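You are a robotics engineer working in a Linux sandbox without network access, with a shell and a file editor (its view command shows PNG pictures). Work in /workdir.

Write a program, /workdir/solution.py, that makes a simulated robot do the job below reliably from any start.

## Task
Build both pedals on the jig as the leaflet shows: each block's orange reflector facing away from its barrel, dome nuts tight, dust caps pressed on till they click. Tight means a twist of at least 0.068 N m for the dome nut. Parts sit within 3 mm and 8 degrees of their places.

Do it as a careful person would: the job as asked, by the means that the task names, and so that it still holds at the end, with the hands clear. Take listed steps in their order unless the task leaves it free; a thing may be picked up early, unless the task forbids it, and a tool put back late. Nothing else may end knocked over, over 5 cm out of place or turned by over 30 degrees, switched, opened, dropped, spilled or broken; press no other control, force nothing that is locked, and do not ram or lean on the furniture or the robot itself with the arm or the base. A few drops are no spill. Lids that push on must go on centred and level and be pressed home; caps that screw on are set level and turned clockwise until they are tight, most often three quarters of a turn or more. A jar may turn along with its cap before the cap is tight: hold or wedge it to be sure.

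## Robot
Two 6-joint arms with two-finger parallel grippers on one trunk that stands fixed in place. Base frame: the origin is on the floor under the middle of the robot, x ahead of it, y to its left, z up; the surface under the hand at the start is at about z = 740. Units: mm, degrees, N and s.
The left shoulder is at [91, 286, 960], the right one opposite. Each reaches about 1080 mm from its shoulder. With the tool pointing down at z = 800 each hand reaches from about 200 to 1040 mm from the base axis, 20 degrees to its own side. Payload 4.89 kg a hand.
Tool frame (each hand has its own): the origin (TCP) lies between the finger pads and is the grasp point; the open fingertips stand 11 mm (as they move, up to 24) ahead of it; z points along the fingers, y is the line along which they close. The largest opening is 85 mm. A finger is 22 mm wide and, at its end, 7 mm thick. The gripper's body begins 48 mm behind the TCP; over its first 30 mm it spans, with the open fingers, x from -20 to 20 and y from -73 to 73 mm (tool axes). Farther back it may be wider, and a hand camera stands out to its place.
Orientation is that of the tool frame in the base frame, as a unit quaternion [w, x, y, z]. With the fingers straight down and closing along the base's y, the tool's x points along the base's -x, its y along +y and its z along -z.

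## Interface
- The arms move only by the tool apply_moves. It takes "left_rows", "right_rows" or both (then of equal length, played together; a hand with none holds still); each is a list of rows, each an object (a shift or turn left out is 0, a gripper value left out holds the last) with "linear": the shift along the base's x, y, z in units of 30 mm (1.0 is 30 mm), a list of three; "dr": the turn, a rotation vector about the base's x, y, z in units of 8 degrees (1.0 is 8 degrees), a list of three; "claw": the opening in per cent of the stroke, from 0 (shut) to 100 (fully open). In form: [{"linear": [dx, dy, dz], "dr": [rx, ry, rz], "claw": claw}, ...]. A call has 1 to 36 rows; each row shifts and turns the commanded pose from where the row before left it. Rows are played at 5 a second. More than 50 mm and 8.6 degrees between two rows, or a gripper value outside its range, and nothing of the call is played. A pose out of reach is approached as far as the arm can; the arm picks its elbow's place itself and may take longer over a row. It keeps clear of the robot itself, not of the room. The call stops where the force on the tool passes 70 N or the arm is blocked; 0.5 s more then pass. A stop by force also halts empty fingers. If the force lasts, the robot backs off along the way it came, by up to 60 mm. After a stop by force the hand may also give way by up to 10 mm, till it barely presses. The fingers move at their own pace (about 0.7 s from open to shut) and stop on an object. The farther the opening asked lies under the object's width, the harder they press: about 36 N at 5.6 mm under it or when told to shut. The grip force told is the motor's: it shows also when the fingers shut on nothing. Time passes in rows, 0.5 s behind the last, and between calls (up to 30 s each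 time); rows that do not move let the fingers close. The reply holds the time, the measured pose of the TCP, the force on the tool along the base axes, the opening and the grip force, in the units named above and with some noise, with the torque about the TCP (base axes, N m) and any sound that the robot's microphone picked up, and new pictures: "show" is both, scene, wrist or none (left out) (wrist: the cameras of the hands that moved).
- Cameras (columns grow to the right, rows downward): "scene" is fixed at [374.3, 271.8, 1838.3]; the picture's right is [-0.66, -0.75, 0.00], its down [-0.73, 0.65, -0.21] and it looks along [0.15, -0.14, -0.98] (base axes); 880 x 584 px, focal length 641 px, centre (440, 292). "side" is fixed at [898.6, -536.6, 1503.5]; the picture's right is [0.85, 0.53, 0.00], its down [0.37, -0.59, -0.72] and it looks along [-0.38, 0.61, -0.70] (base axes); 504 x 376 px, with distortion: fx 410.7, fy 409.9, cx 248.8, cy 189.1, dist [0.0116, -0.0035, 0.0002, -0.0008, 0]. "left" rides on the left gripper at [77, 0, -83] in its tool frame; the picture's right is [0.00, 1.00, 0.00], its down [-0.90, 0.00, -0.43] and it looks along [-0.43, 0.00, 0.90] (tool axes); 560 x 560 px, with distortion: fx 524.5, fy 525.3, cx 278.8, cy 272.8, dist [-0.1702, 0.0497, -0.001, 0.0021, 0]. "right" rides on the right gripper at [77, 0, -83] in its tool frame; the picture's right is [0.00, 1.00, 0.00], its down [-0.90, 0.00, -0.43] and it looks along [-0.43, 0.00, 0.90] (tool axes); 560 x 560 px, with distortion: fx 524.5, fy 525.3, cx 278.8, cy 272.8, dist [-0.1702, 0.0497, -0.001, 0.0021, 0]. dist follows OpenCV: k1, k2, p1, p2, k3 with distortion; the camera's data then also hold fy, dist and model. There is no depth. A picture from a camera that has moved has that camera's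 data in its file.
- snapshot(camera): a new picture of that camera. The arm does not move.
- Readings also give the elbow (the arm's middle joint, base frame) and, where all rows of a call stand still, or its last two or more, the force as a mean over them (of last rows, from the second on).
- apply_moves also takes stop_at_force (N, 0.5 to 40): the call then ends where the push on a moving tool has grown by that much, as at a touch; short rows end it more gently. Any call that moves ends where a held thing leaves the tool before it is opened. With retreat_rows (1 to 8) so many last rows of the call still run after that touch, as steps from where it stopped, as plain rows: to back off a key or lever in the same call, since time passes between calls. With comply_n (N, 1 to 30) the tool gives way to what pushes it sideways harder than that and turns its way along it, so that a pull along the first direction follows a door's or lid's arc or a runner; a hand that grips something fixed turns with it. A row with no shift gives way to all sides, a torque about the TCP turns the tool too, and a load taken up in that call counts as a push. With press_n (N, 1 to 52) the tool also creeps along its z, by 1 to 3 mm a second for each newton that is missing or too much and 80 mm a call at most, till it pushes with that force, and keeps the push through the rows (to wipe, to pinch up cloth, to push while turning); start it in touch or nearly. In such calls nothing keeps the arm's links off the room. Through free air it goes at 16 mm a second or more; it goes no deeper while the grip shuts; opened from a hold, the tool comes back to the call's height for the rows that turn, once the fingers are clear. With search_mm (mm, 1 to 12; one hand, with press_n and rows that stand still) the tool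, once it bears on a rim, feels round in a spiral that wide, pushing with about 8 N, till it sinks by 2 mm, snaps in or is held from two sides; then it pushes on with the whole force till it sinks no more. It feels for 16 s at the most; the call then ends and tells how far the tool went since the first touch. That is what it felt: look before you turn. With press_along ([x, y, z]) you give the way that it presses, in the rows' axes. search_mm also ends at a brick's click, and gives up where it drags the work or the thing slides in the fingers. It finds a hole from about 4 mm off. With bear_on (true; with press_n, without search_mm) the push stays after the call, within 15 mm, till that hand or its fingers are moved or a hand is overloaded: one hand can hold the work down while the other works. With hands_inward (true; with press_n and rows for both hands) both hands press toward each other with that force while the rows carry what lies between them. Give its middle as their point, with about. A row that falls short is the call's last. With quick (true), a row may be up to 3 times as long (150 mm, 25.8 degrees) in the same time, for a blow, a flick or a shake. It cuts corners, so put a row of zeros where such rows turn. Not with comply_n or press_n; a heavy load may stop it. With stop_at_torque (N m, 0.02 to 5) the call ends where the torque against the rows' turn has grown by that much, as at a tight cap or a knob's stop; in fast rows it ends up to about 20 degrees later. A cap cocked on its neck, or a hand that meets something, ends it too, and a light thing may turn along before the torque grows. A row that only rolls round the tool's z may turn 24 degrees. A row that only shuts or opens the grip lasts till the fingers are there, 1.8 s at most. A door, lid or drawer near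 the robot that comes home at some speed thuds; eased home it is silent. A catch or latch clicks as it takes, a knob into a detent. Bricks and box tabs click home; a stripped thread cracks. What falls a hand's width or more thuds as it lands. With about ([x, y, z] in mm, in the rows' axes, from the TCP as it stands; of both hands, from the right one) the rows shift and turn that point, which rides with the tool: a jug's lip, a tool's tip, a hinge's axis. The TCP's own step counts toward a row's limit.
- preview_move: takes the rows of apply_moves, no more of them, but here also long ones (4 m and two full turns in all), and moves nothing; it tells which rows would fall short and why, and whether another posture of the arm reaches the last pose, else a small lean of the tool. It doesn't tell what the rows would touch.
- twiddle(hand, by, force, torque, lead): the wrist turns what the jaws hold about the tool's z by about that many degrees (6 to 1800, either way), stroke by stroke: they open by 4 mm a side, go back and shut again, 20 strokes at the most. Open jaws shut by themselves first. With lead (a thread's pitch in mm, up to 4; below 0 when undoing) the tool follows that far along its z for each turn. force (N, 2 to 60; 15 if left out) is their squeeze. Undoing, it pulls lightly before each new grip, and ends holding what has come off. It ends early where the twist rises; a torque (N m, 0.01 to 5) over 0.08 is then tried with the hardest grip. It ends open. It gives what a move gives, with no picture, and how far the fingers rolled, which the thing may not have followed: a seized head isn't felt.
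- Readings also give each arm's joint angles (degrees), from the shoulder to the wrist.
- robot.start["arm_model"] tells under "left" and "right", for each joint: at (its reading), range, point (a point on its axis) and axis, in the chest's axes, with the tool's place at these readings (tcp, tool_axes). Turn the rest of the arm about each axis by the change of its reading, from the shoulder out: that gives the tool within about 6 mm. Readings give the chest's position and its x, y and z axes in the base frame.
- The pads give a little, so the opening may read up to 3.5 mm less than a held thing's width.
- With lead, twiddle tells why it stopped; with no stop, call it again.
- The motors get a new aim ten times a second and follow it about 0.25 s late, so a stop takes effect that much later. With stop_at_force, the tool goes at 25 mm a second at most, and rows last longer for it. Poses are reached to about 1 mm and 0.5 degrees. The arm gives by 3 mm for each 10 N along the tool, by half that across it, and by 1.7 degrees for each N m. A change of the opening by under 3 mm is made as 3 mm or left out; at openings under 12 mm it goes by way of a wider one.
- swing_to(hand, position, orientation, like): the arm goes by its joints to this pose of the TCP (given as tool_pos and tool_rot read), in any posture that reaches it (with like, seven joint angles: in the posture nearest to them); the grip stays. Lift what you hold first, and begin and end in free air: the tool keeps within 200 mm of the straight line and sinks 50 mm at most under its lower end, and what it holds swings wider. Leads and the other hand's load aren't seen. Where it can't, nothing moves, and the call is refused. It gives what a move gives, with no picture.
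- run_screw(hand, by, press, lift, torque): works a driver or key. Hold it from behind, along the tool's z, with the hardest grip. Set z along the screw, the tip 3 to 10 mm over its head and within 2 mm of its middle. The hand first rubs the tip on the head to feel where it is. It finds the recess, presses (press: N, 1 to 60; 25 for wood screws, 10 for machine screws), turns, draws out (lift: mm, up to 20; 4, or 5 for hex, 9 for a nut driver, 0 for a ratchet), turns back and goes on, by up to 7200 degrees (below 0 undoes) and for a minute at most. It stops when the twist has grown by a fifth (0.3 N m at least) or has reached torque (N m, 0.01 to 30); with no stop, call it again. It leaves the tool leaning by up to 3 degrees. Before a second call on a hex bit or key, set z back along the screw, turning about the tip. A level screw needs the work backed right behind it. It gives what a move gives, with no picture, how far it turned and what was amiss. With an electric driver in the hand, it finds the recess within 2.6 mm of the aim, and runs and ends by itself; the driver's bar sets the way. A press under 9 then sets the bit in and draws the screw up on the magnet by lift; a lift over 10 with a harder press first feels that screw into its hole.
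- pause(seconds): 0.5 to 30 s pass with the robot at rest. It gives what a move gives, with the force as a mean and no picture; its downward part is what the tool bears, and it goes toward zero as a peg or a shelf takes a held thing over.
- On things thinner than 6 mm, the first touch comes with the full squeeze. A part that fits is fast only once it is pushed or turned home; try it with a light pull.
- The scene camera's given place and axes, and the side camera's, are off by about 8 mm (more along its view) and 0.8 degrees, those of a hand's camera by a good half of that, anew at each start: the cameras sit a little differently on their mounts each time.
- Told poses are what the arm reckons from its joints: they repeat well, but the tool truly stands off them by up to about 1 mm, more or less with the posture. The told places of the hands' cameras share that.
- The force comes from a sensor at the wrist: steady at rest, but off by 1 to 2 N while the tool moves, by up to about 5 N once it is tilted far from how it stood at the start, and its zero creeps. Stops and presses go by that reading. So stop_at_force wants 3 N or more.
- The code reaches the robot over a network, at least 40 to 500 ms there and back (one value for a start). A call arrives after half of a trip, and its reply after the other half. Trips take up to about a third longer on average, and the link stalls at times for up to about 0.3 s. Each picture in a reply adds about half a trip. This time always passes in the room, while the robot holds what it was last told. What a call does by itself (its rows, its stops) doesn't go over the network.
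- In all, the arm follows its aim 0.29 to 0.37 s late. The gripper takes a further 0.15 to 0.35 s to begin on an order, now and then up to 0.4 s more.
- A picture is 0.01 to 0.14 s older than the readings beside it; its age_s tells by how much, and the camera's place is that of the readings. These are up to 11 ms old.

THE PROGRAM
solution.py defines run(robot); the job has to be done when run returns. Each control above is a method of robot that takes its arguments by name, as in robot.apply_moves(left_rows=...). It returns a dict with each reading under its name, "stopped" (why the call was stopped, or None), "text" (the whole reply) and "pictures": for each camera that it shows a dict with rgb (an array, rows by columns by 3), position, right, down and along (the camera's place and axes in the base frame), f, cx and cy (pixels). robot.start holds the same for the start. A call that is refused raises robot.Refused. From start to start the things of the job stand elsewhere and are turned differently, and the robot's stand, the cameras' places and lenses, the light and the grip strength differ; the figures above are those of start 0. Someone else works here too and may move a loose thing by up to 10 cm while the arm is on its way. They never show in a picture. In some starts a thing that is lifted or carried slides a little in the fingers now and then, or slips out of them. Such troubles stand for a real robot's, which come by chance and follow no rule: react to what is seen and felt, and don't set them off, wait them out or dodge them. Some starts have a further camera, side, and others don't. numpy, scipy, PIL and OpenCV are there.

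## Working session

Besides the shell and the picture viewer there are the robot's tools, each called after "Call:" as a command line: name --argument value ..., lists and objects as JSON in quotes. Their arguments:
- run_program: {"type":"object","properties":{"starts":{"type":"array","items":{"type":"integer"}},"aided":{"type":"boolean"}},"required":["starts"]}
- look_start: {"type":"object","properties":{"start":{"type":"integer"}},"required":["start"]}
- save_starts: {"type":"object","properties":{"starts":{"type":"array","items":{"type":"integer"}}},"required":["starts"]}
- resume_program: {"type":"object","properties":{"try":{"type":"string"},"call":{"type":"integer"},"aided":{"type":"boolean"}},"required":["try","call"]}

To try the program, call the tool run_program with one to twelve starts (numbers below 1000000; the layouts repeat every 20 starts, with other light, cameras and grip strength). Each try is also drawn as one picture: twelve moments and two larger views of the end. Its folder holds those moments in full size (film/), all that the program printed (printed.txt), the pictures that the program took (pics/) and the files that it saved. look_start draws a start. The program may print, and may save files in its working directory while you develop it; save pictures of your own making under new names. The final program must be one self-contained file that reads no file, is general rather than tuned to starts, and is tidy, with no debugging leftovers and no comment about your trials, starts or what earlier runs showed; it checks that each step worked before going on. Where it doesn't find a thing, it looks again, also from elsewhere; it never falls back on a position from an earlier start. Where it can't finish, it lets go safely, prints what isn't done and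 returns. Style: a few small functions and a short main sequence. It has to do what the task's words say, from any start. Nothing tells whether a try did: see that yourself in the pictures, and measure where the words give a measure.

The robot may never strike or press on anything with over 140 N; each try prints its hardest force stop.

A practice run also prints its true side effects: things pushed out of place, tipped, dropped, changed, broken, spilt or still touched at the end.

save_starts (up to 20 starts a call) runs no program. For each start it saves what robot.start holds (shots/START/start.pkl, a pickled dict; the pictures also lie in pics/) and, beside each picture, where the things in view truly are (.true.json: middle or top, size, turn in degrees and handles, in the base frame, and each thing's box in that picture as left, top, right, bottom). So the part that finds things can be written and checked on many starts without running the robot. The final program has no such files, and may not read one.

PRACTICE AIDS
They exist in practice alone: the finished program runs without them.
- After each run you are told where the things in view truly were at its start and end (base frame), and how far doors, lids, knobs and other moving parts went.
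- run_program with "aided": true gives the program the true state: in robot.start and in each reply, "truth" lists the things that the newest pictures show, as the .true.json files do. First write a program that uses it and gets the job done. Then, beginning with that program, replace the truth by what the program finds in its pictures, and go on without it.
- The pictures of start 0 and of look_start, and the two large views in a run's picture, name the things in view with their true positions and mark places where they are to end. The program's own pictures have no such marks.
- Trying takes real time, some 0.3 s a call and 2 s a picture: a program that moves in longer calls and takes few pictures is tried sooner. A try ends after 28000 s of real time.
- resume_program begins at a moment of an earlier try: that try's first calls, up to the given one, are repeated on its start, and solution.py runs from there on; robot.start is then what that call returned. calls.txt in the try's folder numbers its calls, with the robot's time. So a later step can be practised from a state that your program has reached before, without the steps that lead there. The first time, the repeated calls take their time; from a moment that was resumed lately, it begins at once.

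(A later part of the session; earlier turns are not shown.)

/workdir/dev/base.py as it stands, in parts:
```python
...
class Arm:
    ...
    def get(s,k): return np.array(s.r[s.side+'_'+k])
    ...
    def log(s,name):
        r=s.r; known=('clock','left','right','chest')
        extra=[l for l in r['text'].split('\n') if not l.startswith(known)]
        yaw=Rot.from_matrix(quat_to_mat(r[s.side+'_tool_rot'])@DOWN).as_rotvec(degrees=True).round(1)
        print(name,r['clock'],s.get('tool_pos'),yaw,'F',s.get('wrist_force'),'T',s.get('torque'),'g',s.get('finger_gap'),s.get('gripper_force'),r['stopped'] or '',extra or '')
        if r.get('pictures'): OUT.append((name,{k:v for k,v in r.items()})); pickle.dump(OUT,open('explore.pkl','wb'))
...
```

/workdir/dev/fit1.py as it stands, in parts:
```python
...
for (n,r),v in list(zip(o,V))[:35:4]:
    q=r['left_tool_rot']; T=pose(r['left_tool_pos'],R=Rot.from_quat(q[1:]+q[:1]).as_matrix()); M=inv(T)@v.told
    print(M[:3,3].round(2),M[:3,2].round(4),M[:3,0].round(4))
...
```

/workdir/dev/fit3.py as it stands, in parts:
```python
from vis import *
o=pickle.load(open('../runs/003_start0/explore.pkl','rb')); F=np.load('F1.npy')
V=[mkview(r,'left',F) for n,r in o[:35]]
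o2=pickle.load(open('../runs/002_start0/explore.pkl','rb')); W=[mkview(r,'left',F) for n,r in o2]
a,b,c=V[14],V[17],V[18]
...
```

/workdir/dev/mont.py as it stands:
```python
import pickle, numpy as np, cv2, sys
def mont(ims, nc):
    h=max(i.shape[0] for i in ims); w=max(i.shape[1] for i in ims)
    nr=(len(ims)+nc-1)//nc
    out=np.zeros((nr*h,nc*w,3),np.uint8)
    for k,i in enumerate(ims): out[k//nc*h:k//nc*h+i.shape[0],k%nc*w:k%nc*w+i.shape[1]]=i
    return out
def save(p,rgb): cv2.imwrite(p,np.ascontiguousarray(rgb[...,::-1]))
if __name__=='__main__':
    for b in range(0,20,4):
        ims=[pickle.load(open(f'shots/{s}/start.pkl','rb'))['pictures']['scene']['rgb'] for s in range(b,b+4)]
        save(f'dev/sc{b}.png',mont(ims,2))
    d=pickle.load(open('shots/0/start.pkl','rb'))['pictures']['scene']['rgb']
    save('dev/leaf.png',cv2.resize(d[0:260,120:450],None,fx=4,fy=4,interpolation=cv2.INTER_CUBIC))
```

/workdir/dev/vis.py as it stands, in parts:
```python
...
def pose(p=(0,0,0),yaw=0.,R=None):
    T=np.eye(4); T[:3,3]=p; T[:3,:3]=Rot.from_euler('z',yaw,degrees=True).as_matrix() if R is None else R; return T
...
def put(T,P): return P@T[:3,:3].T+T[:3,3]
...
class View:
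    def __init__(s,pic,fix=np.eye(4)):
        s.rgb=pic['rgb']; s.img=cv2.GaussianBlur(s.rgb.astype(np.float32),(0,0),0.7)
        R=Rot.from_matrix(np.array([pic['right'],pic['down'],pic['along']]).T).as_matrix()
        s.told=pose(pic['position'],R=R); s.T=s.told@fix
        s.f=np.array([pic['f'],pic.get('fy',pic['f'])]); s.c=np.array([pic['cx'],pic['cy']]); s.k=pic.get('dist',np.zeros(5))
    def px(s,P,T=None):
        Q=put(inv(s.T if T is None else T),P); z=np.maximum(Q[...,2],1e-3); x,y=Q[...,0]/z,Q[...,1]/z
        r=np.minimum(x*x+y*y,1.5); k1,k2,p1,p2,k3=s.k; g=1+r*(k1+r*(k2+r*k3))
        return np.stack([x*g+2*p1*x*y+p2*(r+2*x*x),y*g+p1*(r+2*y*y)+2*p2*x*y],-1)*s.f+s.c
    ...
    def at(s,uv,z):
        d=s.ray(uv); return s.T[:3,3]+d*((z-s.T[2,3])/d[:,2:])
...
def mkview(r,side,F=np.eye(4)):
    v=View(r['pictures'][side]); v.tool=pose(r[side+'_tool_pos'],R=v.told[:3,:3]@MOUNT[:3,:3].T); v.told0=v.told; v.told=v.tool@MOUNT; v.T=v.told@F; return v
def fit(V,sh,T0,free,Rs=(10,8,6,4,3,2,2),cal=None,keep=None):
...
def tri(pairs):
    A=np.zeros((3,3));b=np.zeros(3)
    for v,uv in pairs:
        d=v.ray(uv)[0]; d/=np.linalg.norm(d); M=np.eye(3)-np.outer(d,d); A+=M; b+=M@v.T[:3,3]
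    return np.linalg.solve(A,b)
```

Call:
resume_program --try "runs/006_start0" --call 97 --aided true

```text
start 0: the program ran to its end; ended at 577 s after 97 calls; force stops 0; side effects: pedal plate0 is still touched; pedal cap0 is still touched; picture: runs/007_start0/film.png
truly, at the start (base frame, mm): ball bearing middle [556.0, 214.0, 764.0], turned -90.0 degrees; inner plate with tie rods middle [761.0, 374.0, 806.0], turned -90.0 degrees; pedal barrel middle [780.0, 241.0, 790.0], turned -111.0 degrees; outer plate middle [601.0, 369.0, 764.0], turned -90.0 degrees; rubber block middle [681.0, 344.0, 790.0], turned 180.0 degrees; rubber block middle [804.0, 512.0, 790.0], turned -106.0 degrees; ball bearing middle [556.0, 74.0, 764.0], turned -90.0 degrees; inner plate with tie rods middle [761.0, -86.0, 806.0], turned -90.0 degrees; pedal barrel middle [636.0, -280.0, 776.0], turned -47.0 degrees; outer plate middle [601.0, -81.0, 764.0], turned -90.0 degrees; rubber block middle [755.0, 50.0, 790.0], turned -59.0 degrees; rubber block middle [601.0, -182.0, 790.0], turned 48.0 degrees; dome nut middle [531.0, 344.0, 768.0], turned -90.0 degrees; dome nut middle [531.0, 404.0, 768.0], turned -90.0 degrees; dust cap middle [612.0, 514.0, 763.0], turned -109.0 degrees; dome nut middle [531.0, -56.0, 768.0], turned -90.0 degrees
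truly, at the end (base frame, mm): inner plate with tie rods middle [681.0, 219.0, 845.0], turned -96.0 degrees; pedal barrel middle [681.0, 219.0, 841.0], turned -26.0 degrees; outer plate middle [681.0, 220.0, 878.0], turned -96.0 degrees; rubber block middle [684.0, 250.0, 841.0], turned 86.0 degrees; rubber block middle [678.0, 189.0, 841.0], turned -98.0 degrees; ball bearing middle [556.0, 74.0, 764.0], turned -90.0 degrees; inner plate with tie rods middle [761.0, -86.0, 806.0], turned -90.0 degrees; pedal barrel middle [636.0, -280.0, 776.0], turned -47.0 degrees; outer plate middle [601.0, -81.0, 764.0], turned -90.0 degrees; rubber block middle [755.0, 50.0, 790.0], turned -59.0 degrees; rubber block middle [601.0, -182.0, 790.0], turned 48.0 degrees; dome nut middle [684.0, 250.0, 887.0], turned -120.0 degrees; dome nut middle [677.0, 188.0, 887.0], turned 17.0 degrees; dust cap middle [682.0, 219.0, 890.0], turned -33.0 degrees; dome nut middle [531.0, -56.0, 768.0], turned -90.0 degrees; dome nut middle [531.0, -116.0, 768.0], turned -90.0 degrees
 g 20.7 35.6  
 544.8 [612.1 514.7 811.4] [-0.2  0.3 19.9] F [-0.8 -0.5 -0.7] T [ 0.03 -0.1  -0.01] g 20.7 36.1  
cap up 546.8 [612.5 514.2 950.1] [-0.1  0.  20. ] F [-0.7  0.2  0. ] T [-0.05 -0.09 -0.01] g 20.7 35.5  
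 550.4 [681.4 219.7 950.8] [ 0.1 -0.3 89.8] F [-0.5 -0.3  0.1] T [ 0.02 -0.07 -0.03] g 20.7 35.5  
cap over 551.8 [682.  220.2 926. ] [ 0.1  0.3 89.8] F [-1.1  0.2 -0.1] T [-0.05 -0.16  0.  ] g 20.7 36.3  
cap down 556.1 [682.  219.8 910.8] [ 0.   0.3 90.3] F [-1.3  0.4  1.7] T [-0.06 -0.09  0.02] g 20.7 36.2 stopped in row 19 (left hand): the force on the tool changed by as much as was asked; the commanded pose now lies on the row's line, as far along as the tool got ["stopped in row 19 (left hand): the force on the tool changed by as much as was asked; the commanded pose now lies on the row's line, as far along as the tool got"]
[([681.0, 219.0, 892.0], -38.0, 1)]
press 557.6 [682.  219.8 910.7] [ 0.   0.1 90.3] F [-1.5  0.3  4.5] T [-0.03 -0.09  0.02] g 20.7 35.4  
press 559.0 [682.1 219.7 910.7] [ 0.   0.1 90.3] F [-1.9  0.6  6.9] T [-0.05 -0.05  0.02] g 20.7 36.1  
press 560.4 [682.1 219.7 910.6] [ 0.   0.1 90.3] F [-2.4  0.7  9.2] T [-0.05 -0.06  0.01] g 20.7 36.0  
press 561.8 [682.2 219.7 910.5] [ 0.   0.1 90.3] F [-3.3  0.9 13.1] T [-0.03 -0.03  0.02] g 20.7 35.8  
press 563.1 [681.7 220.  909.8] [ 0.   0.  90.3] F [-4.8  1.4 14. ] T [ 0.01  0.04 -0.03] g 20.7 35.8  ['heard: snap']
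press 564.5 [681.7 219.9 909.7] [ 0.1  0.  90.3] F [-6.6  2.9 17.7] T [ 0.06  0.09 -0.03] g 20.7 36.1  
press 565.9 [681.7 220.  909.6] [ 0.1  0.1 90.3] F [-4.5  1.3 19.9] T [ 0.02  0.1  -0.02] g 20.7 35.7  
press 567.3 [681.7 219.9 909.2] [ 0.1  0.1 90.3] F [-7.6  3.1 23.4] T [ 0.01  0.14 -0.03] g 20.7 35.6  
press 568.7 [681.7 219.7 907.8] [-0.1  0.1 90.3] F [-5.3  1.6 24. ] T [-0.09  0.08 -0.03] g 20.7 35.8  
press 570.1 [681.7 219.6 906.4] [-0.1  0.1 90.3] F [-4.9  1.4 23.2] T [-0.07 -0.04 -0.01] g 20.3 35.6  
press 571.5 [681.8 219.5 905.2] [-0.1  0.1 90.3] F [-4.6  1.2 23.8] T [-0.07  0.09 -0.04] g 20.3 35.7  
press 572.8 [681.9 219.4 904.7] [-0.1  0.1 90.3] F [-5.2  1.7 26.2] T [-0.06  0.08 -0.03] g 20.3 36.4  
press 574.2 [682.  219.6 904.6] [-0.1  0.  90.3] F [-5.4  1.4 27.4] T [-0.03  0.11 -0.03] g 20.3 35.5  
press 575.6 [682.  219.6 904.6] [-0.1  0.  90.3] F [-6.1  1.9 31.6] T [-0.07  0.16 -0.02] g 20.3 35.7  
 576.6 [682.1 219.6 904.6] [-0.1  0.  90.3] F [-6.5  1.9 32.8] T [-0.04  0.17 -0.02] g 20.3 35.6  
[([682.0, 219.0, 890.0], -33.0, 0)]
```

```bash
cd /workdir; grep -E "nut down|turn|regrip|more|^\[" runs/007_start0/printed.txt | cut -c1-150 | head -60
```

```text
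nut down 392.3 [531.3 405.  788. ] [-0.1 -0.1  0.3] F [0.  0.4 0.7] T [-0.09  0.   -0.01] g 22.2 0.1  
nut down 406.5 [679.1 188.6 912.6] [  0.3  -0.3 150.2] F [-0.8  0.   0.6] T [ 0.   -0.1  -0.02] g 10.1 36.4 stopped in row 9 (left hand): the force on
turn 410.8 [679.3 188.6 911.8] [  -0.6   -0.  -150.2] F [-0.7 -0.5  3.1] T [-0.03 -0.02 -0.01] g 10.1 36.0  
[([682.0, 251.0, 887.0], -117.0, 0), ([679.0, 189.0, 892.0], 120.0, 0)]
regrip 418.6 [679.1 189.2 912.1] [ -0.2   0.  149.5] F [-0.4 -0.4 -0.2] T [-0.05 -0.07 -0.01] g 10.1 36.1  
turn 422.4 [678.9 188.5 911.2] [   0.3   -0.  -150.6] F [-1.3  0.   2.6] T [-0.14 -0.03  0.  ] g 10.1 35.5  
[([682.0, 250.0, 887.0], -117.0, 0), ([679.0, 189.0, 892.0], 179.0, 0)]
regrip 430.5 [679.3 188.9 910.7] [ -0.3  -0.2 150. ] F [-0.6 -0.3 -0.1] T [ 0.02 -0.11  0.  ] g 10.1 36.4  
turn 435.2 [679.2 188.5 910.8] [  -0.5    0.3 -150.2] F [-0.6  0.7 -0.9] T [-0.21 -0.08 -0.01] g 10.1 35.6  
[([683.0, 250.0, 888.0], -118.0, 1), ([679.0, 189.0, 892.0], -121.0, 0)]
regrip 443.9 [679.2 189.  909.6] [ -0.2  -0.2 149.7] F [-0.2  0.5  0. ] T [-0.16 -0.06 -0.03] g 10.1 35.8  
turn 449.3 [678.9 188.7 909.2] [   0.2   -0.2 -150.2] F [-1.1 -3.6  0.7] T [-0.13 -0.1   0.02] g 10.1 35.8  
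[([682.0, 251.0, 887.0], -117.0, 1), ([679.0, 189.0, 890.0], -60.0, 0)]
regrip 457.4 [679.5 189.  909.3] [ -0.5   0.3 150.2] F [0.  0.  0.1] T [-0.06 -0.04  0.02] g 10.1 35.4  
turn 461.3 [679.7 188.5 908.4] [  -0.     0.2 -150.1] F [-0.5 -2.5  0.8] T [-0.09 -0.02  0.02] g 10.1 36.1  
[([682.0, 251.0, 887.0], -116.0, 0), ([680.0, 189.0, 889.0], -1.0, 0)]
regrip 469.2 [679.  189.3 907.9] [  0.3  -0.3 150.1] F [-0.5  0.1  0.1] T [-0.02 -0.04 -0.01] g 10.1 35.5  
turn 473.2 [679.2 188.4 907.7] [  -0.3   -0.3 -149.7] F [ 0.1 -2.6  0.3] T [-0.22  0.14 -0.01] g 10.1 35.3  
[([681.0, 251.0, 887.0], -116.0, 1), ([680.0, 189.0, 889.0], 60.0, 0)]
regrip 481.0 [679.6 188.8 907.8] [ -0.3   0.3 149.7] F [-1.2  0.1  0. ] T [-0.07 -0.15 -0.01] g 10.1 35.0  
turn 485.2 [679.4 188.6 907. ] [   0.2   -0.  -150.5] F [-1.3 -2.5  2.5] T [-0.08  0.02  0.01] g 10.1 35.7  
[([682.0, 251.0, 887.0], -117.0, 0), ([680.0, 189.0, 887.0], 119.0, 0)]
regrip 493.4 [678.7 189.5 906.4] [ -0.2  -0.2 149.8] F [-0.6 -0.2  0.3] T [ 0.01 -0.07 -0.01] g 10.1 35.8  
turn 495.1 [680.  189.6 906.4] [ 0.   0.2 79.7] F [ 3.1  0.2 -0.2] T [-0.08 -0.12 -0.08] g 10.1 35.8 stopped in row 6 (left hand): the torque grew by 
[([680.0, 250.0, 887.0], -115.0, 0), ([680.0, 188.0, 887.0], 49.0, 0)]
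more 496.6 [679.  189.3 906.2] [-0.1  0.2 77.7] F [ 0.  -0.2 -0.2] T [-0.05 -0.05 -0.01] g 10.1 35.7  
more 498.0 [678.6 189.3 906.1] [ 0.   0.4 74.7] F [-0.9  0.1  0. ] T [-0.04 -0.01  0.03] g 10.1 35.8  
more 499.4 [678.5 189.3 906.1] [ 0.   0.5 71.8] F [-1.3 -0.4  0.1] T [0.04 0.   0.07] g 10.1 36.1  
more 500.7 [678.7 189.5 906.2] [ 0.   0.5 68.9] F [-0.8 -1.1 -0.1] T [0.03 0.   0.07] g 10.1 36.0  
more 502.1 [678.6 189.4 906.1] [ 0.1  0.5 65.8] F [-0.3 -0.3 -0.5] T [-0.05  0.02  0.09] g 10.1 35.8  
more 503.5 [678.5 189.4 906.1] [ 0.1  0.5 62.9] F [-1.1 -0.8  0. ] T [ 0.02 -0.08  0.09] g 10.1 35.8  
more 505.0 [678.6 189.4 906.1] [ 0.1  0.6 59.9] F [-1.3 -0.9  0.7] T [-0.03 -0.07  0.11] g 10.5 36.1  
more 506.5 [678.5 189.3 906.1] [ 0.1  0.6 57.1] F [-1.  -0.8 -0.1] T [ 0.03 -0.05  0.1 ] g 10.5 35.8  
more 507.8 [678.6 189.2 906.1] [ 0.2  0.2 53.7] F [-1.  -0.8 -0.2] T [-0.12 -0.01  0.09] g 10.5 35.5  
more 509.2 [678.7 189.4 906.1] [ 0.2  0.4 50.8] F [-0.7 -1.   0. ] T [-0.02  0.01  0.09] g 10.5 35.7  
more 510.6 [678.6 189.2 906.1] [ 0.2  0.4 47.9] F [-0.6 -0.5 -0.3] T [-0.02 -0.01  0.16] g 10.5 35.8  
more 512.0 [678.9 189.3 906.1] [ 0.1  0.4 45. ] F [-1.3 -0.8  0.6] T [ 0.   -0.13  0.19] g 10.5 36.1  
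more 513.3 [678.8 189.2 906.1] [ 0.1  0.4 42.1] F [-1.3 -0.5 -0.6] T [-0.05 -0.15  0.16] g 10.5 35.6  
more 514.7 [678.8 189.2 906. ] [ 0.2  0.4 38.9] F [-0.4 -0.1 -0.1] T [-0.05 -0.07  0.17] g 10.9 36.4  
more 516.2 [678.8 189.2 906. ] [ 0.2  0.3 35.9] F [-0.3  0.1  0.7] T [-0.08 -0.08  0.14] g 10.9 35.8  
more 517.6 [678.8 189.2 906. ] [ 0.2  0.2 32.9] F [ 0.1 -0.2  0. ] T [-0.06 -0.02  0.14] g 11.3 36.0  
more 519.0 [678.9 189.2 906. ] [ 0.1  0.2 29.9] F [-0.3  0.   0.2] T [-0.06 -0.06  0.18] g 11.3 35.7  
more 520.4 [679.  189.1 906. ] [ 0.1  0.2 26.8] F [ 0.3  0.1 -0.2] T [-0.09 -0.04  0.12] g 11.3 35.8  
more 521.8 [679.1 189.1 906. ] [ 0.1  0.2 23.7] F [-0.3  0.4 -0.2] T [-0.14 -0.11  0.1 ] g 11.3 35.4  
more 523.1 [679.1 189.  906. ] [ 0.1  0.2 20.8] F [-1.  -0.4  0.4] T [ 0.   -0.16  0.12] g 11.7 36.0  
more 524.5 [679.2 188.9 906. ] [ 0.1  0.2 17.8] F [-0.7  0.   0.2] T [-0.12 -0.14  0.07] g 11.7 35.4  
more 525.9 [679.3 188.8 906. ] [ 0.1  0.2 14.8] F [-0.1 -1.  -0.2] T [ 0.03 -0.07  0.07] g 11.7 35.9  
more 527.3 [679.  188.8 906.1] [-0.1  0.1 11.7] F [ 0.3 -2.  -0.6] T [-0.15 -0.22  0.06] g 11.7 36.3  
more 528.7 [679.5 189.1 906.2] [-0.1  0.1  8.7] F [ 1.8 -2.4  0.8] T [-0.08 -0.06  0.  ] g 11.3 36.2  
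more 530.0 [679.4 189.  906.2] [0.1 0.5 5.7] F [ 1.9 -3.1  0. ] T [-0.11 -0.12  0.01] g 11.3 35.4  
[([681.0, 219.0, 892.0], -38.0, 1)]
[([682.0, 219.0, 890.0], -33.0, 0)]
```

```bash
cd /workdir/dev; cat > fit4.py <<'E'
from vis import *
o=pickle.load(open('../runs/003_start0/explore.pkl','rb')); F=np.load('F1.npy')
V=[mkview(r,'left',F) for n,r in o[:35]]
W=[mkview(r,'left',F) for n,r in pickle.load(open('../runs/002_start0/explore.pkl','rb'))]
X=[mkview(r,'left',F) for n,r in pickle.load(open('../runs/004_start0/explore.pkl','rb'))]
S=pickle.load(open('../shots/0/start.pkl','rb')); L0=mkview(S,'left',F)
J=np.array([681.4,144.7,754])
un=lambda x,y:(559.5-x/1.6,559.5-y/1.6)
print('leaflet foot',W[0].at([un(297,594)],741)-J,W[1].at([un(801,594)],741)-J)
sc=View(S['pictures']['scene'])
print('leaflet top',tri([(W[0],un(293,15)),(sc,(135,116))])-J)
def ortho(v,z,x0,x1,y0,y1,s):
    xs=np.arange(x0,x1,1/s); ys=np.arange(y0,y1,1/s); P=np.stack(np.broadcast_arrays(xs[:,None],ys[None],0.),-1)+J+[0,0,z]
    uv=v.px(P).astype(np.float32); im=cv2.remap(v.rgb,uv[...,0],uv[...,1],cv2.INTER_LINEAR)
    for x in range(int(np.ceil(x0/20))*20,x1,20): cv2.line(im,(0,int((x-x0)*s)),(12,int((x-x0)*s)),(255,255,0)); cv2.putText(im,str(x),(14,int((x-x0)*s)+4),0,.35,(255,255,0))
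    for y in range(int(np.ceil(y0/20))*20,y1,20): cv2.line(im,(int((y-y0)*s),0),(int((y-y0)*s),12),(255,255,0)); cv2.putText(im,str(y),(int((y-y0)*s)-10,22),0,.35,(255,255,0))
    return im
save('a.png',mont([ortho(L0,0,-220,160,40,420,2),ortho(X[6],8,-20,170,170,360,4)],2))
# gripper outline seen by the other hand, drawn in the tool's x-z and y-z planes
ims=[]
for k,ax in ((35,0),(38,1),(39,1)):
    r=o[k][1]; v=mkview(r,'right'); q=r['left_tool_rot']; T=pose(r['left_tool_pos'],R=Rot.from_quat(q[1:]+q[:1]).as_matrix())
    a=np.arange(-110,110,.4); z=np.arange(-200,40,.4); P=np.zeros((len(z),len(a),3)); P[...,ax]=a; P[...,2]=z[:,None]
    uv=v.px(put(T,P)).astype(np.float32); im=cv2.remap(v.rgb,uv[...,0],uv[...,1],cv2.INTER_LINEAR); im=(255*(im/255.)**.6).astype(np.uint8)
    for t in range(-100,101,20): im[:,int((t+110)/.4)][::3]=(255,0,0)
    for t in range(-200,40,20): im[int((t+200)/.4)][::3]=(255,0,0); cv2.putText(im,str(t),(0,int((t+200)/.4)),0,.4,(0,0,255))
    ims.append(im)
save('b.png',mont(ims,3))
E
python3 fit4.py
```

```text
leaflet foot [[157.6 163.9 -13. ]] [[ 152.66 -259.19  -13.  ]]
leaflet top [299.71 162.51 252.04]
```

View /workdir/dev/a.png

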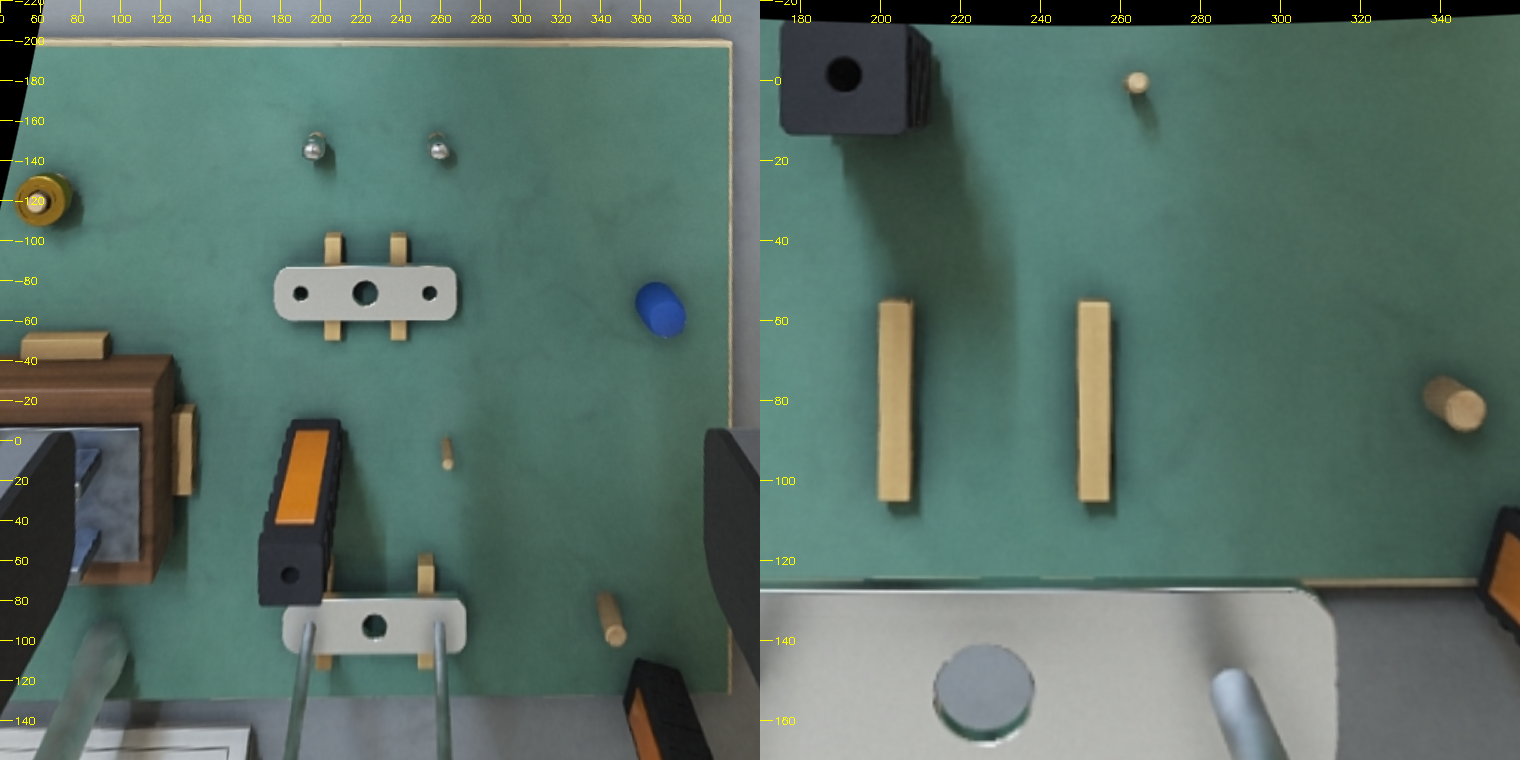

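View /workdir/dev/b.png

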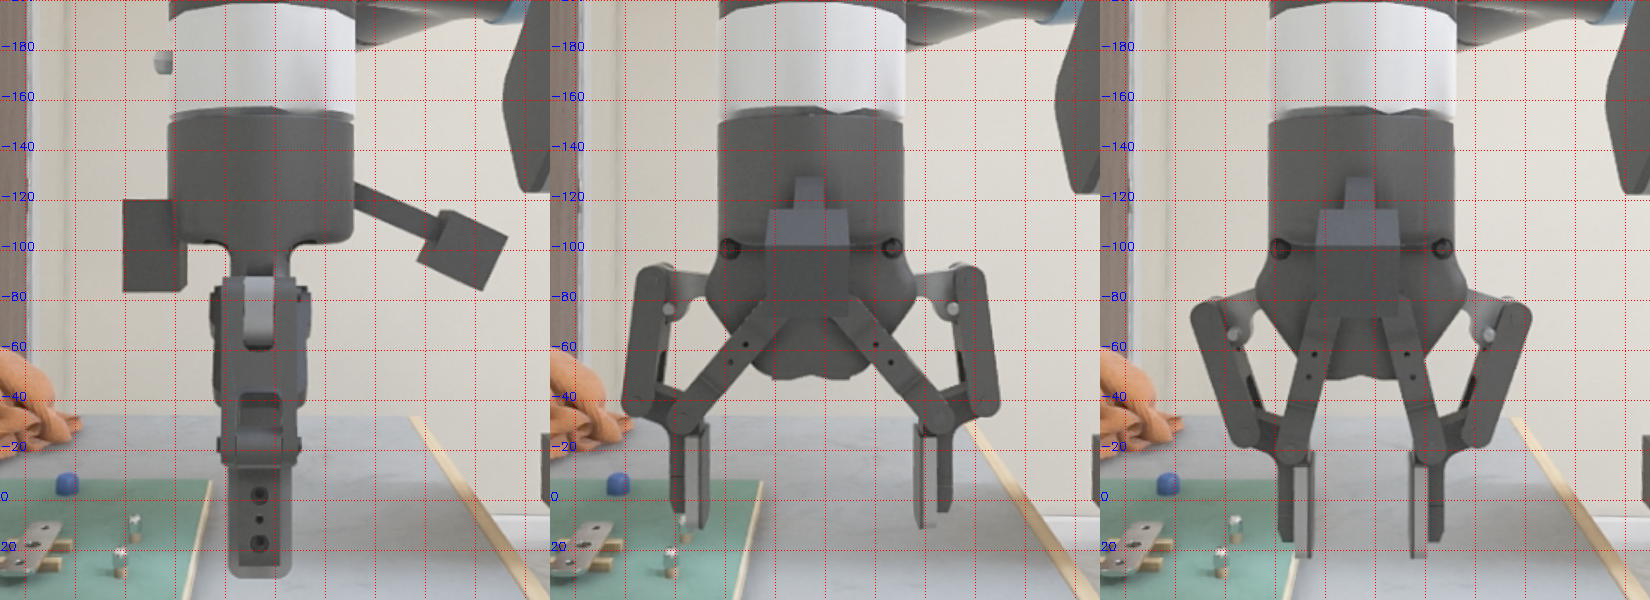

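```bash
cd /workdir; df -h . | tail -1; mkdir -p src; cat > src/a_geometry.py <<'E'
"""Builds two pedals on the jig, step by step as the leaflet shows.

Every part is found by matching the edges of its model to the hand cameras' pictures. A part is
measured again in the fingers, lowered on to its spindle or rod by feel, and checked by eye.
Lengths are in mm and angles in degrees; a pose is a 4 x 4 matrix, in the base frame unless said.
"""
from dataclasses import dataclass, field
from functools import lru_cache
from itertools import product

import cv2
import numpy as np
from numpy.linalg import inv, norm
from scipy.optimize import least_squares
from scipy.spatial import ConvexHull
from scipy.spatial.transform import Rotation


class Trouble(Exception):
    """A step did not work; it is tried again after a fresh look."""


# ---------------------------------------------------------------- poses

def frame(x=0.0, y=0.0, z=0.0, yaw=0.0, pitch=0.0, roll=0.0):
    pose = np.eye(4)
    pose[:3, 3] = x, y, z
    if yaw or pitch or roll:
        pose[:3, :3] = Rotation.from_euler("ZYX", [yaw, pitch, roll], degrees=True).as_matrix()
    return pose


def unpack(pose):
    """The six numbers that frame() would make this pose from."""
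    r = pose[:3, :3]
    angles = np.arctan2([r[1, 0], -r[2, 0], r[2, 1]], [r[0, 0], np.hypot(r[0, 0], r[1, 0]), r[2, 2]])
    return np.r_[pose[:3, 3], np.degrees(angles)]


def put(pose, points):
    return np.asarray(points) @ pose[:3, :3].T + pose[:3, 3]


def raised(pose, by):
    return frame(z=by) @ pose


def grid(xs, ys=(0.0,), zs=(0.0,)):
    return np.array(list(product(xs, ys, zs)), float)


def span(half, step):
    return np.arange(-half, half + step / 2, step)


def wrap(angle, period=360.0):
    return (angle + period / 2) % period - period / 2


DOWN = np.diag([-1.0, 1.0, -1.0, 1.0])  # the tool pointing down, its camera toward the robot
UP = np.array([0.0, 0.0, 1.0])


# ---------------------------------------------------------------- models

def ring(radius, z, x=0.0, y=0.0, n=24):
    a = np.arange(n) * 2 * np.pi / n
    return np.c_[x + radius * np.cos(a), y + radius * np.sin(a), np.full(n, float(z))]


def lathe(profile, x=0.0, y=0.0, n=24):
    """Corners of a round solid with this profile of (radius, height)."""
    return np.vstack([ring(radius, z, x, y, n) for radius, z in profile])


def slab(size_x, size_y, bottom, top, x=0.0, y=0.0, fillet=0.0):
    """Corners of a box, its upright edges rounded."""
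    cores = grid([x - size_x / 2 + fillet, x + size_x / 2 - fillet],
                 [y - size_y / 2 + fillet, y + size_y / 2 - fillet], [bottom, top])
    return np.vstack([core + ring(fillet, 0, n=16 if fillet else 1) for core in cores])


class Shape:
    """Convex solids, and loops (corners, facing) drawn on them, sampled along their edges."""

    def __init__(self, solids, loops=(), step=3.0):
        self.corners = np.vstack(solids)
        self.centre = (self.corners.min(0) + self.corners.max(0)) / 2
        self.solids, edges = [], []
        for corners in solids:
            hull = ConvexHull(corners)
            self.solids.append((np.unique(hull.equations.round(5), axis=0), hull.min_bound, hull.max_bound))
            normals = hull.equations[:, :3]
            for i, k in product(range(len(normals)), range(3)):
                j, ends = hull.neighbors[i, k], corners[hull.simplices[i, [k - 1, k - 2]]]
                if i < j and normals[i] @ normals[j] < 0.9999:
                    edges.append((*ends, normals[i], normals[j], normals[i] @ normals[j] < 0.55))
        for corners, facing in loops:
            edges += [(a, b, facing, facing, True) for a, b in zip(corners, np.roll(corners, 1, 0))]
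        rows = []
        for a, b, *faces, sharp in edges:
            n = int(np.ceil(norm(b - a) / step))
            rows += [np.r_[a + (b - a) * (i + 0.5) / n, (b - a) / n, *faces, sharp] for i in range(n)]
        self.points, self.strokes, self.face_a, self.face_b, sharp = np.hsplit(np.array(rows), [3, 6, 9, 12])
        self.sharp = sharp[:, 0] > 0

    def hides(self, eye, points):
        """Which of the points this shape hides from the eye."""
        hidden = np.zeros(len(points), bool)
        low, high = np.minimum(points.min(0), eye), np.maximum(points.max(0), eye)
        for planes, solid_low, solid_high in self.solids:
            if (solid_low < high).all() and (solid_high > low).all():
                a, b = (p @ planes[:, :3].T + planes[:, 3] + 0.2 for p in (points, eye))
                t = a / np.where(a == b, 1e-9, a - b)
                hidden |= np.where(a > b, t, 0).max(1).clip(0) < np.where(a <= b, t, 1).min(1).clip(None, 1)
        return hidden

    def outline(self, eye):
        """Indices of the edge points that show as edges from the eye."""
        a, b = (((eye - self.points) * face).sum(1) > 0 for face in (self.face_a, self.face_b))
        shown = np.flatnonzero((a ^ b) | (a & b & self.sharp))
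        return shown[~self.hides(eye, self.points[shown])]

    def distance(self, points, far):
        """How near the points come to the shape (below 0: inside), up to far."""
        for planes, low, high in self.solids:
            near = points[((points > low - far) & (points < high + far)).all(1)]
            if len(near):
                far = min(far, (near @ planes[:, :3].T + planes[:, 3]).max(1).min())
        return far


@dataclass(eq=False)
class Thing:
    shape: Shape
    pose: np.ndarray
    kind: "Kind" = None

    @property
    def centre(self):
        return put(self.pose, self.shape.centre)


def clearance(thing, others, far=20.0):
    """The least distance between a thing and any of the others, up to far."""
    for other in others:
        relative = inv(other.pose) @ thing.pose
        corners = put(relative, thing.shape.corners)
        if ((corners.min(0) < other.shape.corners.max(0) + far).all()
                and (corners.max(0) > other.shape.corners.min(0) - far).all()):
            far = other.shape.distance(np.vstack([corners, put(relative, thing.shape.points)]), far)
            far = thing.shape.distance(put(inv(relative), other.shape.points), far)
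    return far


def fingertip(gap):
    """How far the fingertips stand ahead of the TCP at this opening."""
    return np.sqrt(57.15 ** 2 - (gap / 2 - 6) ** 2) - 33.15


@lru_cache(None)
def gripper(gap):
    """The hand and wrist in the tool frame, at this opening."""
    tip, half = fingertip(gap), gap / 2
    solids = [slab(40, 84, -104, -48), lathe([(39, -190), (39, -103)], n=8), lathe([(62, -300), (62, -190)], n=8),
              slab(26, 34, -120, -83, -46), slab(34, 32, -118, -85, 84)]
    for side in (-1, 1):
        pad = np.vstack([slab(22, 7, tip - 38, tip - 3, 0, half + 3.5), slab(16, 7, tip - 3, tip, 0, half + 3.5)])
        links = np.vstack([slab(30, 30, tip - 50, tip - 38, 0, half + 17), slab(38, 64, -90, -70, 0, 42)])
        solids += [s * [1, side, 1] for s in (pad, slab(15, 6, tip - 38, tip - 6, 0, half + 10), links)]
    return Shape(solids, step=6)


def hand_at(tool, gap):
    return Thing(gripper(round(gap)), tool)


E
cat > src/b_parts.py <<'E'
# The kit, measured from the middle of the jig at the height of the board's top.
BOARD_THICKNESS, BOARD_SIZE, BOARD_MIDDLE = 14.0, np.array([326.0, 810.0]), np.array([-37.0, 0.0])
JIG_TOP, SPINDLE_Y, SPINDLE_TOP = 32.0, 75.0, 141.0
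ROD_Y, ROD_TOP = 31.0, 134.5
SPINDLE = [(5.5, 36), (5.5, SPINDLE_TOP - 4), (3, SPINDLE_TOP)]
JIG = Shape([slab(80, 256, 0, 30), slab(60, 250, 28, JIG_TOP)]
            + [lathe(p, 0, y) for y in (-SPINDLE_Y, SPINDLE_Y) for p in (SPINDLE, [(9, 30), (9, 39.5)])]
            + [slab(6, 10, 30, 52, x, y) for x in (-17.5, 17.5) for y in (-102.5, 102.5)], step=4)
RESTS = Shape([solid * [1, side, 1] for side in (-1, 1) for solid in (
    *(slab(50, 8, 0, 8, x, y) for x, y in ((-80, 208), (-80, 242), (80, 205), (80, 255))),
    *(slab(8, 40, 0, 9, x, 76) for x in (-45, 45)), slab(40, 8, 0, 9, 0, 133),
    *(lathe([(r, 0), (r, h)], x, y, 8) for r, h, x, y in (
        (9, 7, -125, 70), (4.5, 16, -125, 70), (4.5, 8, -150, 200), (4.5, 8, -150, 260),
        (2.5, 15, 0, 200), (2.5, 15, 0, 265), (5, 22, 80, 340))))], step=4)
GROUND = Shape([slab(*BOARD_SIZE, -40, 0, *BOARD_MIDDLE), slab(3000, 3000, -60, -BOARD_THICKNESS)], step=200)
LEAFLET = Shape([np.vstack([slab(280, 430, -15, -14, 292, -48), slab(4, 430, 250, 255, 299, -48)])], step=12)


@dataclass(eq=False)
class Kind:
    """A kind of part. Its frame lies in the middle of its underside; the jaws close along its y."""
    name: str
    shape: Shape
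    paint: str  # its colour, see View.paint
    width: float  # between the jaws
    grip: float  # height of the fingertips on it
    period: float  # the turn after which it looks the same; 0 for a round part
    seat: float  # height of its underside in the finished pedal
    offsets: tuple  # its places along the pedal, from the spindle
    turns: tuple  # the hand's yaws, relative to the pedal, that leave room at its place
    rest: tuple = ()  # height and spots of its rests on the board
    lying: tuple = ()  # its other stable attitudes, as (pitch, roll)


def plate(length_along_x):
    return slab(*((88, 26) if length_along_x else (26, 88)), 0, 4, fillet=7)


def loop(x, y, bottom, top):
    return np.array([[x, -y, bottom], [x, y, bottom], [x, y, top], [x, -y, top]], float)


ROD = [(3, 2), (3, 86), (1.6, 87.5)]
BARREL_END = [(11, 0), (11, 11), (8, 21)]
DOME = [(4.8, 5)] + [(4.8 * np.cos(a), 8.2 + 4.8 * np.sin(a)) for a in np.radians([0, 22, 44, 66, 85])]
REFLECTOR = grid([12.5], span(4, 4), np.linspace(14, 58, 8))

BEARING = Kind("bearing", Shape([lathe([(12, 0), (12, 7)], n=32)], [(ring(5.8, 7), UP), (ring(5.8, 0), -UP)]),
               "brass", 24, 0.0, 0, 39.5, (0,), (0, 30, -30, 90, -90), (7, [(-125, 70)]))
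INNER = Kind("inner plate", Shape([plate(False)] + [lathe(ROD, 0, y, 12) for y in (-ROD_Y, ROD_Y)],
                                  [(ring(6.1, 4), UP), (ring(6.1, 0), -UP)]),
             "steel", 68, 71.0, 180, 47.0, (0,), (0,), (8, [(80, 230)]), ((97, 0),))
BARREL = Kind("barrel", Shape([lathe(BARREL_END), lathe([(9, 5), (9, 67)]), lathe([(r, 72 - z) for r, z in BARREL_END])],
                              [(ring(6, 72), UP), (ring(6, 0), -UP)]),
              "steel", 22, 55.0, 0, 51.0, (0,), (90, -90), lying=((90, 0),))
BLOCK = Kind("block", Shape([slab(24, 24.5, 0, 72, fillet=1.5)], [(ring(3.5, 72, n=16), UP), (ring(3.5, 0, n=16), -UP)]),
             "black", 24, 52.0, 90, 51.0, (ROD_Y, -ROD_Y), (90, -90), lying=((90, 0),))
OUTER = Kind("outer plate", Shape([plate(True)], [(ring(r, z, x), UP if z else -UP) for z in (0, 4)
                                                  for r, x in ((6.1, 0), (3.5, ROD_Y), (3.5, -ROD_Y))]),
             "steel", 26, -0.5, 180, 123.0, (0,), (90, -90), (8, [(-80, 225)]))
NUT = Kind("dome nut", Shape([lathe([(5.77, 0), (5.77, 7)], n=6), lathe(DOME)], step=1.5),
           "steel", 10, 1.3, 60, 127.0, (ROD_Y, -ROD_Y), (0,), (8, [(-150, 200), (-150, 260)]), ((90, 90),))
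CAP = Kind("dust cap", Shape([lathe([(10.4, 0), (10.4, 13.7), (7.8, 17)], n=32)]),
           "blue", 21, 4.0, 0, 127.5, (0,), (90, -90), lying=((90, 0), (180, 0)))
STEPS = (BEARING, INNER, BARREL, BLOCK, OUTER, NUT, CAP)


E
cat > src/c_vision.py <<'E'
# ---------------------------------------------------------------- seeing

class View:
    """A picture with its camera's pose, and the things known to stand in front of the camera."""

    def __init__(self, picture, pose=None, covers=()):
        self.pose = camera_pose(picture) if pose is None else pose
        self.covers = list(covers)
        self.focal = np.array([picture["f"], picture.get("fy", picture["f"])])
        self.middle = np.array([picture["cx"], picture["cy"]])
        self.dist = np.array(picture.get("dist", np.zeros(5)), float)
        self.image = cv2.GaussianBlur(np.asarray(picture["rgb"], np.float32), (0, 0), 0.8)
        self.size = np.array(self.image.shape[1::-1])
        self.tone = 12 * np.sqrt(self.image + 10)  # lifts the faint edges on dark rubber
        self.maps = {}

    @property
    def eye(self):
        return self.pose[:3, 3]

    def pixels(self, points):
        q = put(inv(self.pose), points)
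        x, y = np.moveaxis(q[..., :2] / q[..., 2:].clip(1e-3), -1, 0)
        k1, k2, p1, p2, k3 = self.dist
        r = (x * x + y * y).clip(0, 1.2)
        scale = 1 + r * (k1 + r * (k2 + r * k3))
        return np.stack([x * scale + 2 * p1 * x * y + p2 * (r + 2 * x * x),
                         y * scale + 2 * p2 * x * y + p1 * (r + 2 * y * y)], -1) * self.focal + self.middle

    def points_at(self, pixels, z):
        """Where the rays through the pixels reach the height z."""
        q = (np.asarray(pixels, float).reshape(-1, 1, 2) - self.middle) / self.focal
        q = cv2.undistortPoints(q, np.eye(3), self.dist)[:, 0]
        rays = np.c_[q, np.ones(len(q))] @ self.pose[:3, :3].T
        return self.eye + rays * (z - self.eye[2]) / rays[:, 2:].clip(None, -1e-3)

    def inside(self, pixels):
        return ((pixels > 2) & (pixels < self.size - 3)).all(-1)

    def paint(self, name):
        """Where the picture has this colour, from 0 to 1."""
        if name not in self.maps:
            smooth = cv2.GaussianBlur(self.image, (0, 0), 1.0)
            r, g, b = np.moveaxis(np.log(smooth + 8), -1, 0)
            level = np.log(np.percentile(smooth.max(2), 70) + 8)
            margins = {
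                "green": lambda: [g - r - 0.17, g - b + 0.08],
                "blue": lambda: [b - g - 0.3, b - r - 0.5],
                "brass": lambda: [g - b - 0.6, 0.45 - (r - g)],
                "orange": lambda: [r - b - 0.7, r - g - 0.25],
                "black": lambda: [level - 0.45 - np.maximum(r, g), 0.3 - abs(g - r), 0.45 - abs(b - g)],
                "steel": lambda: [0.2 - (g - r), 0.2 - (r - g), 0.3 - abs(b - g), g - level + 0.7],
            }[name]()
            self.maps[name] = (np.min(margins, 0) * 8 + 0.5).clip(0, 1).astype(np.float32)
        return self.maps[name]

    def grain(self, blur):
        """Strength and direction of the edges, as the cosine and sine of the doubled angle."""
        if blur not in self.maps:
            dx, dy = (cv2.Sobel(self.tone, -1, *order, scale=1 / 8) for order in ((1, 0), (0, 1)))
            tensor = np.dstack([(dx * dx - dy * dy).sum(2), (2 * dx * dy).sum(2), (dx * dx + dy * dy).sum(2)])
            tensor = cv2.GaussianBlur(tensor, (0, 0), blur)
            self.maps[blur] = tensor[..., :2] / (tensor[..., 2:] + 3 + 3 * np.median(tensor[..., 2]))
        return self.maps[blur]

    def edges(self, thing, others=()):
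        """The thing's visible edge points, their normals in the picture, their lengths there, and the full length."""
        shown = thing.shape.outline(put(inv(thing.pose), self.eye))
        points = put(thing.pose, thing.shape.points[shown])
        pixels = self.pixels(points)
        strokes = self.pixels(points + 0.1 * thing.shape.strokes[shown] @ thing.pose[:3, :3].T) - pixels
        lengths = norm(strokes, axis=1) + 1e-9
        free = self.inside(pixels) & ~self.hidden(points, others)
        normals = strokes[:, ::-1] * [1, -1] / lengths[:, None]
        return points[free], normals[free], 10 * lengths[free], 10 * lengths.sum()

    def hidden(self, points, others=()):
        hidden = np.zeros(len(points), bool)
        for cover in [*self.covers, *others]:
            back = inv(cover.pose)
            hidden |= cover.shape.hides(put(back, self.eye), put(back, points))
        return hidden

    def nearest_edges(self, points, normals, reach):
        """The picture's edge next to each point, along its normal, and that edge's strength."""
        steps = span(reach + 1, 0.5)
        pixels = self.pixels(points)
        profile = sample(self.tone, pixels[:, None] + steps[:, None] * normals[:, None])
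        slope = norm(profile[:, 2:] - profile[:, :-2], axis=2)
        before, here, after, steps = slope[:, :-2], slope[:, 1:-1], slope[:, 2:], steps[2:-2]
        peaks = np.sqrt(here) * (here >= before) * (here >= after) * np.exp(-0.5 * (steps / reach) ** 2)
        best = np.arange(len(points)), peaks.argmax(1)
        bend = np.minimum(before[best] - 2 * here[best] + after[best], -1e-6)
        offset = steps[best[1]] + 0.25 * ((before[best] - after[best]) / bend).clip(-1, 1)
        return pixels + offset[:, None] * normals, (here[best] / 7).clip(0, 1) ** 2 * (peaks[best] > 0)


def camera_pose(picture):
    pose = frame(*picture["position"])
    pose[:3, :3] = Rotation.from_matrix(np.array([picture[k] for k in ("right", "down", "along")]).T).as_matrix()
    return pose


def sample(image, pixels):
    pixels = np.ascontiguousarray(pixels, np.float32)
    return cv2.remap(image, pixels if pixels.ndim == 3 else pixels[None], None, cv2.INTER_LINEAR)


def match(thing, views, others=(), shifts=np.zeros((1, 3)), blur=0.7):
    """How well the thing's edges agree with the pictures' (up to 1), for each shift of it."""
    total, weight = np.zeros(len(shifts)), 0.0
    for view in views:
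        points, normals, lengths, full = view.edges(thing, others)
        if lengths.sum() > 0.2 * full:
            doubled = np.c_[normals[:, 0] ** 2 - normals[:, 1] ** 2, 2 * normals.prod(1)] * lengths[:, None]
            total += (sample(view.grain(blur), view.pixels(points + shifts[:, None])) * doubled).sum((1, 2))
            weight += max(lengths.sum(), 0.55 * full)
    return total / max(weight, 1.0)


def scan(thing, poses, shifts, views, others=(), blur=1.2):
    """The best match among the poses, each tried at all the shifts."""
    found = []
    for pose in poses:
        scores = match(Thing(thing.shape, pose), views, others, shifts, blur)
        found.append((scores.max(), frame(*shifts[scores.argmax()]) @ pose))
    score, pose = max(found, key=lambda entry: entry[0])
    return Thing(thing.shape, pose, thing.kind), score


def refine(thing, views, slack, others=(), axes=np.eye(4), reaches=(4, 3, 2, 1.5)):
    """Fits the thing's pose to the edges. slack: how freely it shifts along and turns about the axes."""
    pivot = frame(*thing.centre)
    pivot[:3, :3] = axes[:3, :3]
    slack, state = np.array(slack, float), np.zeros(6)

    def motion(amounts):
        x, y, z, roll, pitch, yaw = amounts * slack
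        return pivot @ frame(x, y, z, yaw, pitch, roll) @ inv(pivot)

    for reach in reaches:
        moved, pairs = motion(state), []
        for view in views:
            points, normals, lengths, _ = view.edges(Thing(thing.shape, moved @ thing.pose), others)
            if len(points):
                found, strength = view.nearest_edges(points, normals, reach)
                pairs.append((view, put(inv(moved), points), normals, found, strength * lengths / 8))
        if not pairs:
            break

        def misses(amounts):
            moved = motion(amounts)
            return np.concatenate([((view.pixels(put(moved, points)) - found) * normals).sum(1)
                                   for view, points, normals, found, _ in pairs])

        miss = misses(state)
        slopes = np.array([(misses(state + 0.01 * e) - miss) / 0.01 if s else 0 * miss for e, s in zip(np.eye(6), slack)]).T
        step = np.zeros(6)
        for _ in range(4):
            weights = np.concatenate([pair[4] for pair in pairs]) / (1 + (3 * (miss + slopes @ step) / reach) ** 2)
            step = -np.linalg.solve(slopes.T @ (slopes * weights[:, None]) + np.eye(6), slopes.T @ (weights * miss) + state)
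        state += step
    return Thing(thing.shape, motion(state) @ thing.pose, thing.kind)


def find_board(views, height):
    """The kit's rough pose, from the green of its board."""
    xs, ys = np.arange(100, 1400, 5.0), np.arange(-900, 900, 5.0)
    ground = grid(xs, ys, [height]).reshape(len(xs), len(ys), 3)
    green = sum(sample(view.paint("green") - 0.25, view.pixels(ground)) for view in views)
    found = []
    for yaw in span(60, 1.5):
        local = put(frame(yaw=-yaw), grid(span(450, 5), span(450, 5))).reshape(181, 181, 3)
        cover = cv2.filter2D(green, -1, (abs(local[..., :2]) < BOARD_SIZE / 2).all(2).astype(np.float32),
                             borderType=cv2.BORDER_CONSTANT)
        found.append((cover.max() * 25 / BOARD_SIZE.prod(), ground.reshape(-1, 3)[cover.argmax()], yaw))
    share, middle, yaw = max(found, key=lambda entry: entry[0])
    if share < 0.25:
        raise Trouble("the board is not in sight")
    return frame(*middle, yaw) @ frame(*-BOARD_MIDDLE)


E
cat > dev/lib.py <<'E'
import glob, json, pickle, sys, time
exec(compile(''.join(open(f).read() for f in sorted(glob.glob('/workdir/src/*.py'))),'core','exec'))
from mont import mont, save
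np.set_printoptions(precision=2,suppress=True,linewidth=170)
def draw(v,things,scale=1,box=None,others=(),col=(255,0,255),im=None):
    if im is None: im=cv2.resize(v.image.clip(0,255).astype(np.uint8),None,fx=scale,fy=scale,interpolation=cv2.INTER_CUBIC)
    for t in things:
        P=v.edges(t,[o for o in others if o is not t])[0]
        for u in ((v.pixels(P)+.5)*scale-.5).round().astype(int): im[u[1]:u[1]+1+(scale>1),u[0]:u[0]+1+(scale>1)]=col
    if box:
        c=(v.pixels(things[0].centre)+.5)*scale; return cv2.getRectSubPix(im,(box,box),(float(round(c[0]))+.5,float(round(c[1]))+.5))
    return im
def truth(s): return json.load(open(f'/workdir/shots/{s%20}/pics/000_scene.true.json'))['things']
def kit(s):
    b=truth(s)[0]['centre']; return frame(b[0]+125.4,b[1]-69.6,754)
E
cd dev; cat > t1.py <<'E'
from lib import *
ims=[]
for s in range(20):
    d=pickle.load(open(f'../shots/{s}/start.pkl','rb')); V={k:View(p) for k,p in d['pictures'].items()}
    t=time.time(); B=find_board([V[k] for k in ('scene','left','right')],754); B2=find_board([V['scene']],754)
    print(s,(unpack(B)-unpack(kit(s)))[[0,1,3]],(unpack(B2)-unpack(kit(s)))[[0,1,3]],round(time.time()-t,1))
    if s in (2,6,8,11,12,14,17,18,19): ims.append(cv2.resize(draw(V['scene'],[Thing(sh,kit(s)) for sh in (JIG,LEAFLET)],2,col=(255,0,0)),None,fx=.33,fy=.33,interpolation=cv2.INTER_AREA))
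save('a.png',mont(ims,3))
E
python3 t1.py
```

```text
/dev/vda        252G  1.7G   80G   3% /
0 [-4.4 -9.4  0. ] [ -4.4 -14.4   0. ] 2.2
1 [-4.4  0.6  0. ] [-14.4   0.6   0. ] 2.2
2 [ 0.6 -9.4  0. ] [  0.6 -14.4   0. ] 2.0
3 [5.59 1.57 1.5 ] [15.6 -4.4  0. ] 1.9
4 [ -9.41 -10.37  -1.5 ] [-14.41 -10.37  -1.5 ] 1.9
5 [ 5.6 -4.4  0. ] [  5.6 -24.4   0. ] 1.8
6 [-14.4  10.6   0. ] [-19.4  15.6   0. ] 2.0
7 [ 5.6 -4.4  0. ] [ 5.6 -4.4  0. ] 2.0
8 [ 5.59 -3.43  1.5 ] [20.6 -9.4  0. ] 2.1
9 [ 5.59 -8.43  1.5 ] [20.6  5.6  0. ] 2.1
10 [0.6 0.6 0. ] [0.6 0.6 0. ] 2.2
11 [ 0.59  4.63 -1.5 ] [ 0.6 10.6  0. ] 2.2
12 [-14.4  -4.4   0. ] [-14.4  -9.4   0. ] 2.1
13 [10.59 -0.37 -1.5 ] [10.59  4.63 -1.5 ] 2.1
14 [15.59 -5.37 -1.5 ] [15.6 -4.4  0. ] 2.3
15 [10.59 -5.37 -1.5 ] [ 20.6 -14.4   0. ] 2.2
16 [0.6 0.6 0. ] [ 5.6 -4.4  0. ] 2.1
17 [-4.41 -0.37 -1.5 ] [-9.4  0.6  0. ] 2.1
18 [ 5.6 10.6  0. ] [ 0.6 10.6  0. ] 1.8
19 [ 0.6 10.6  0. ] [ 0.59 19.63 -1.5 ] 2.0
```

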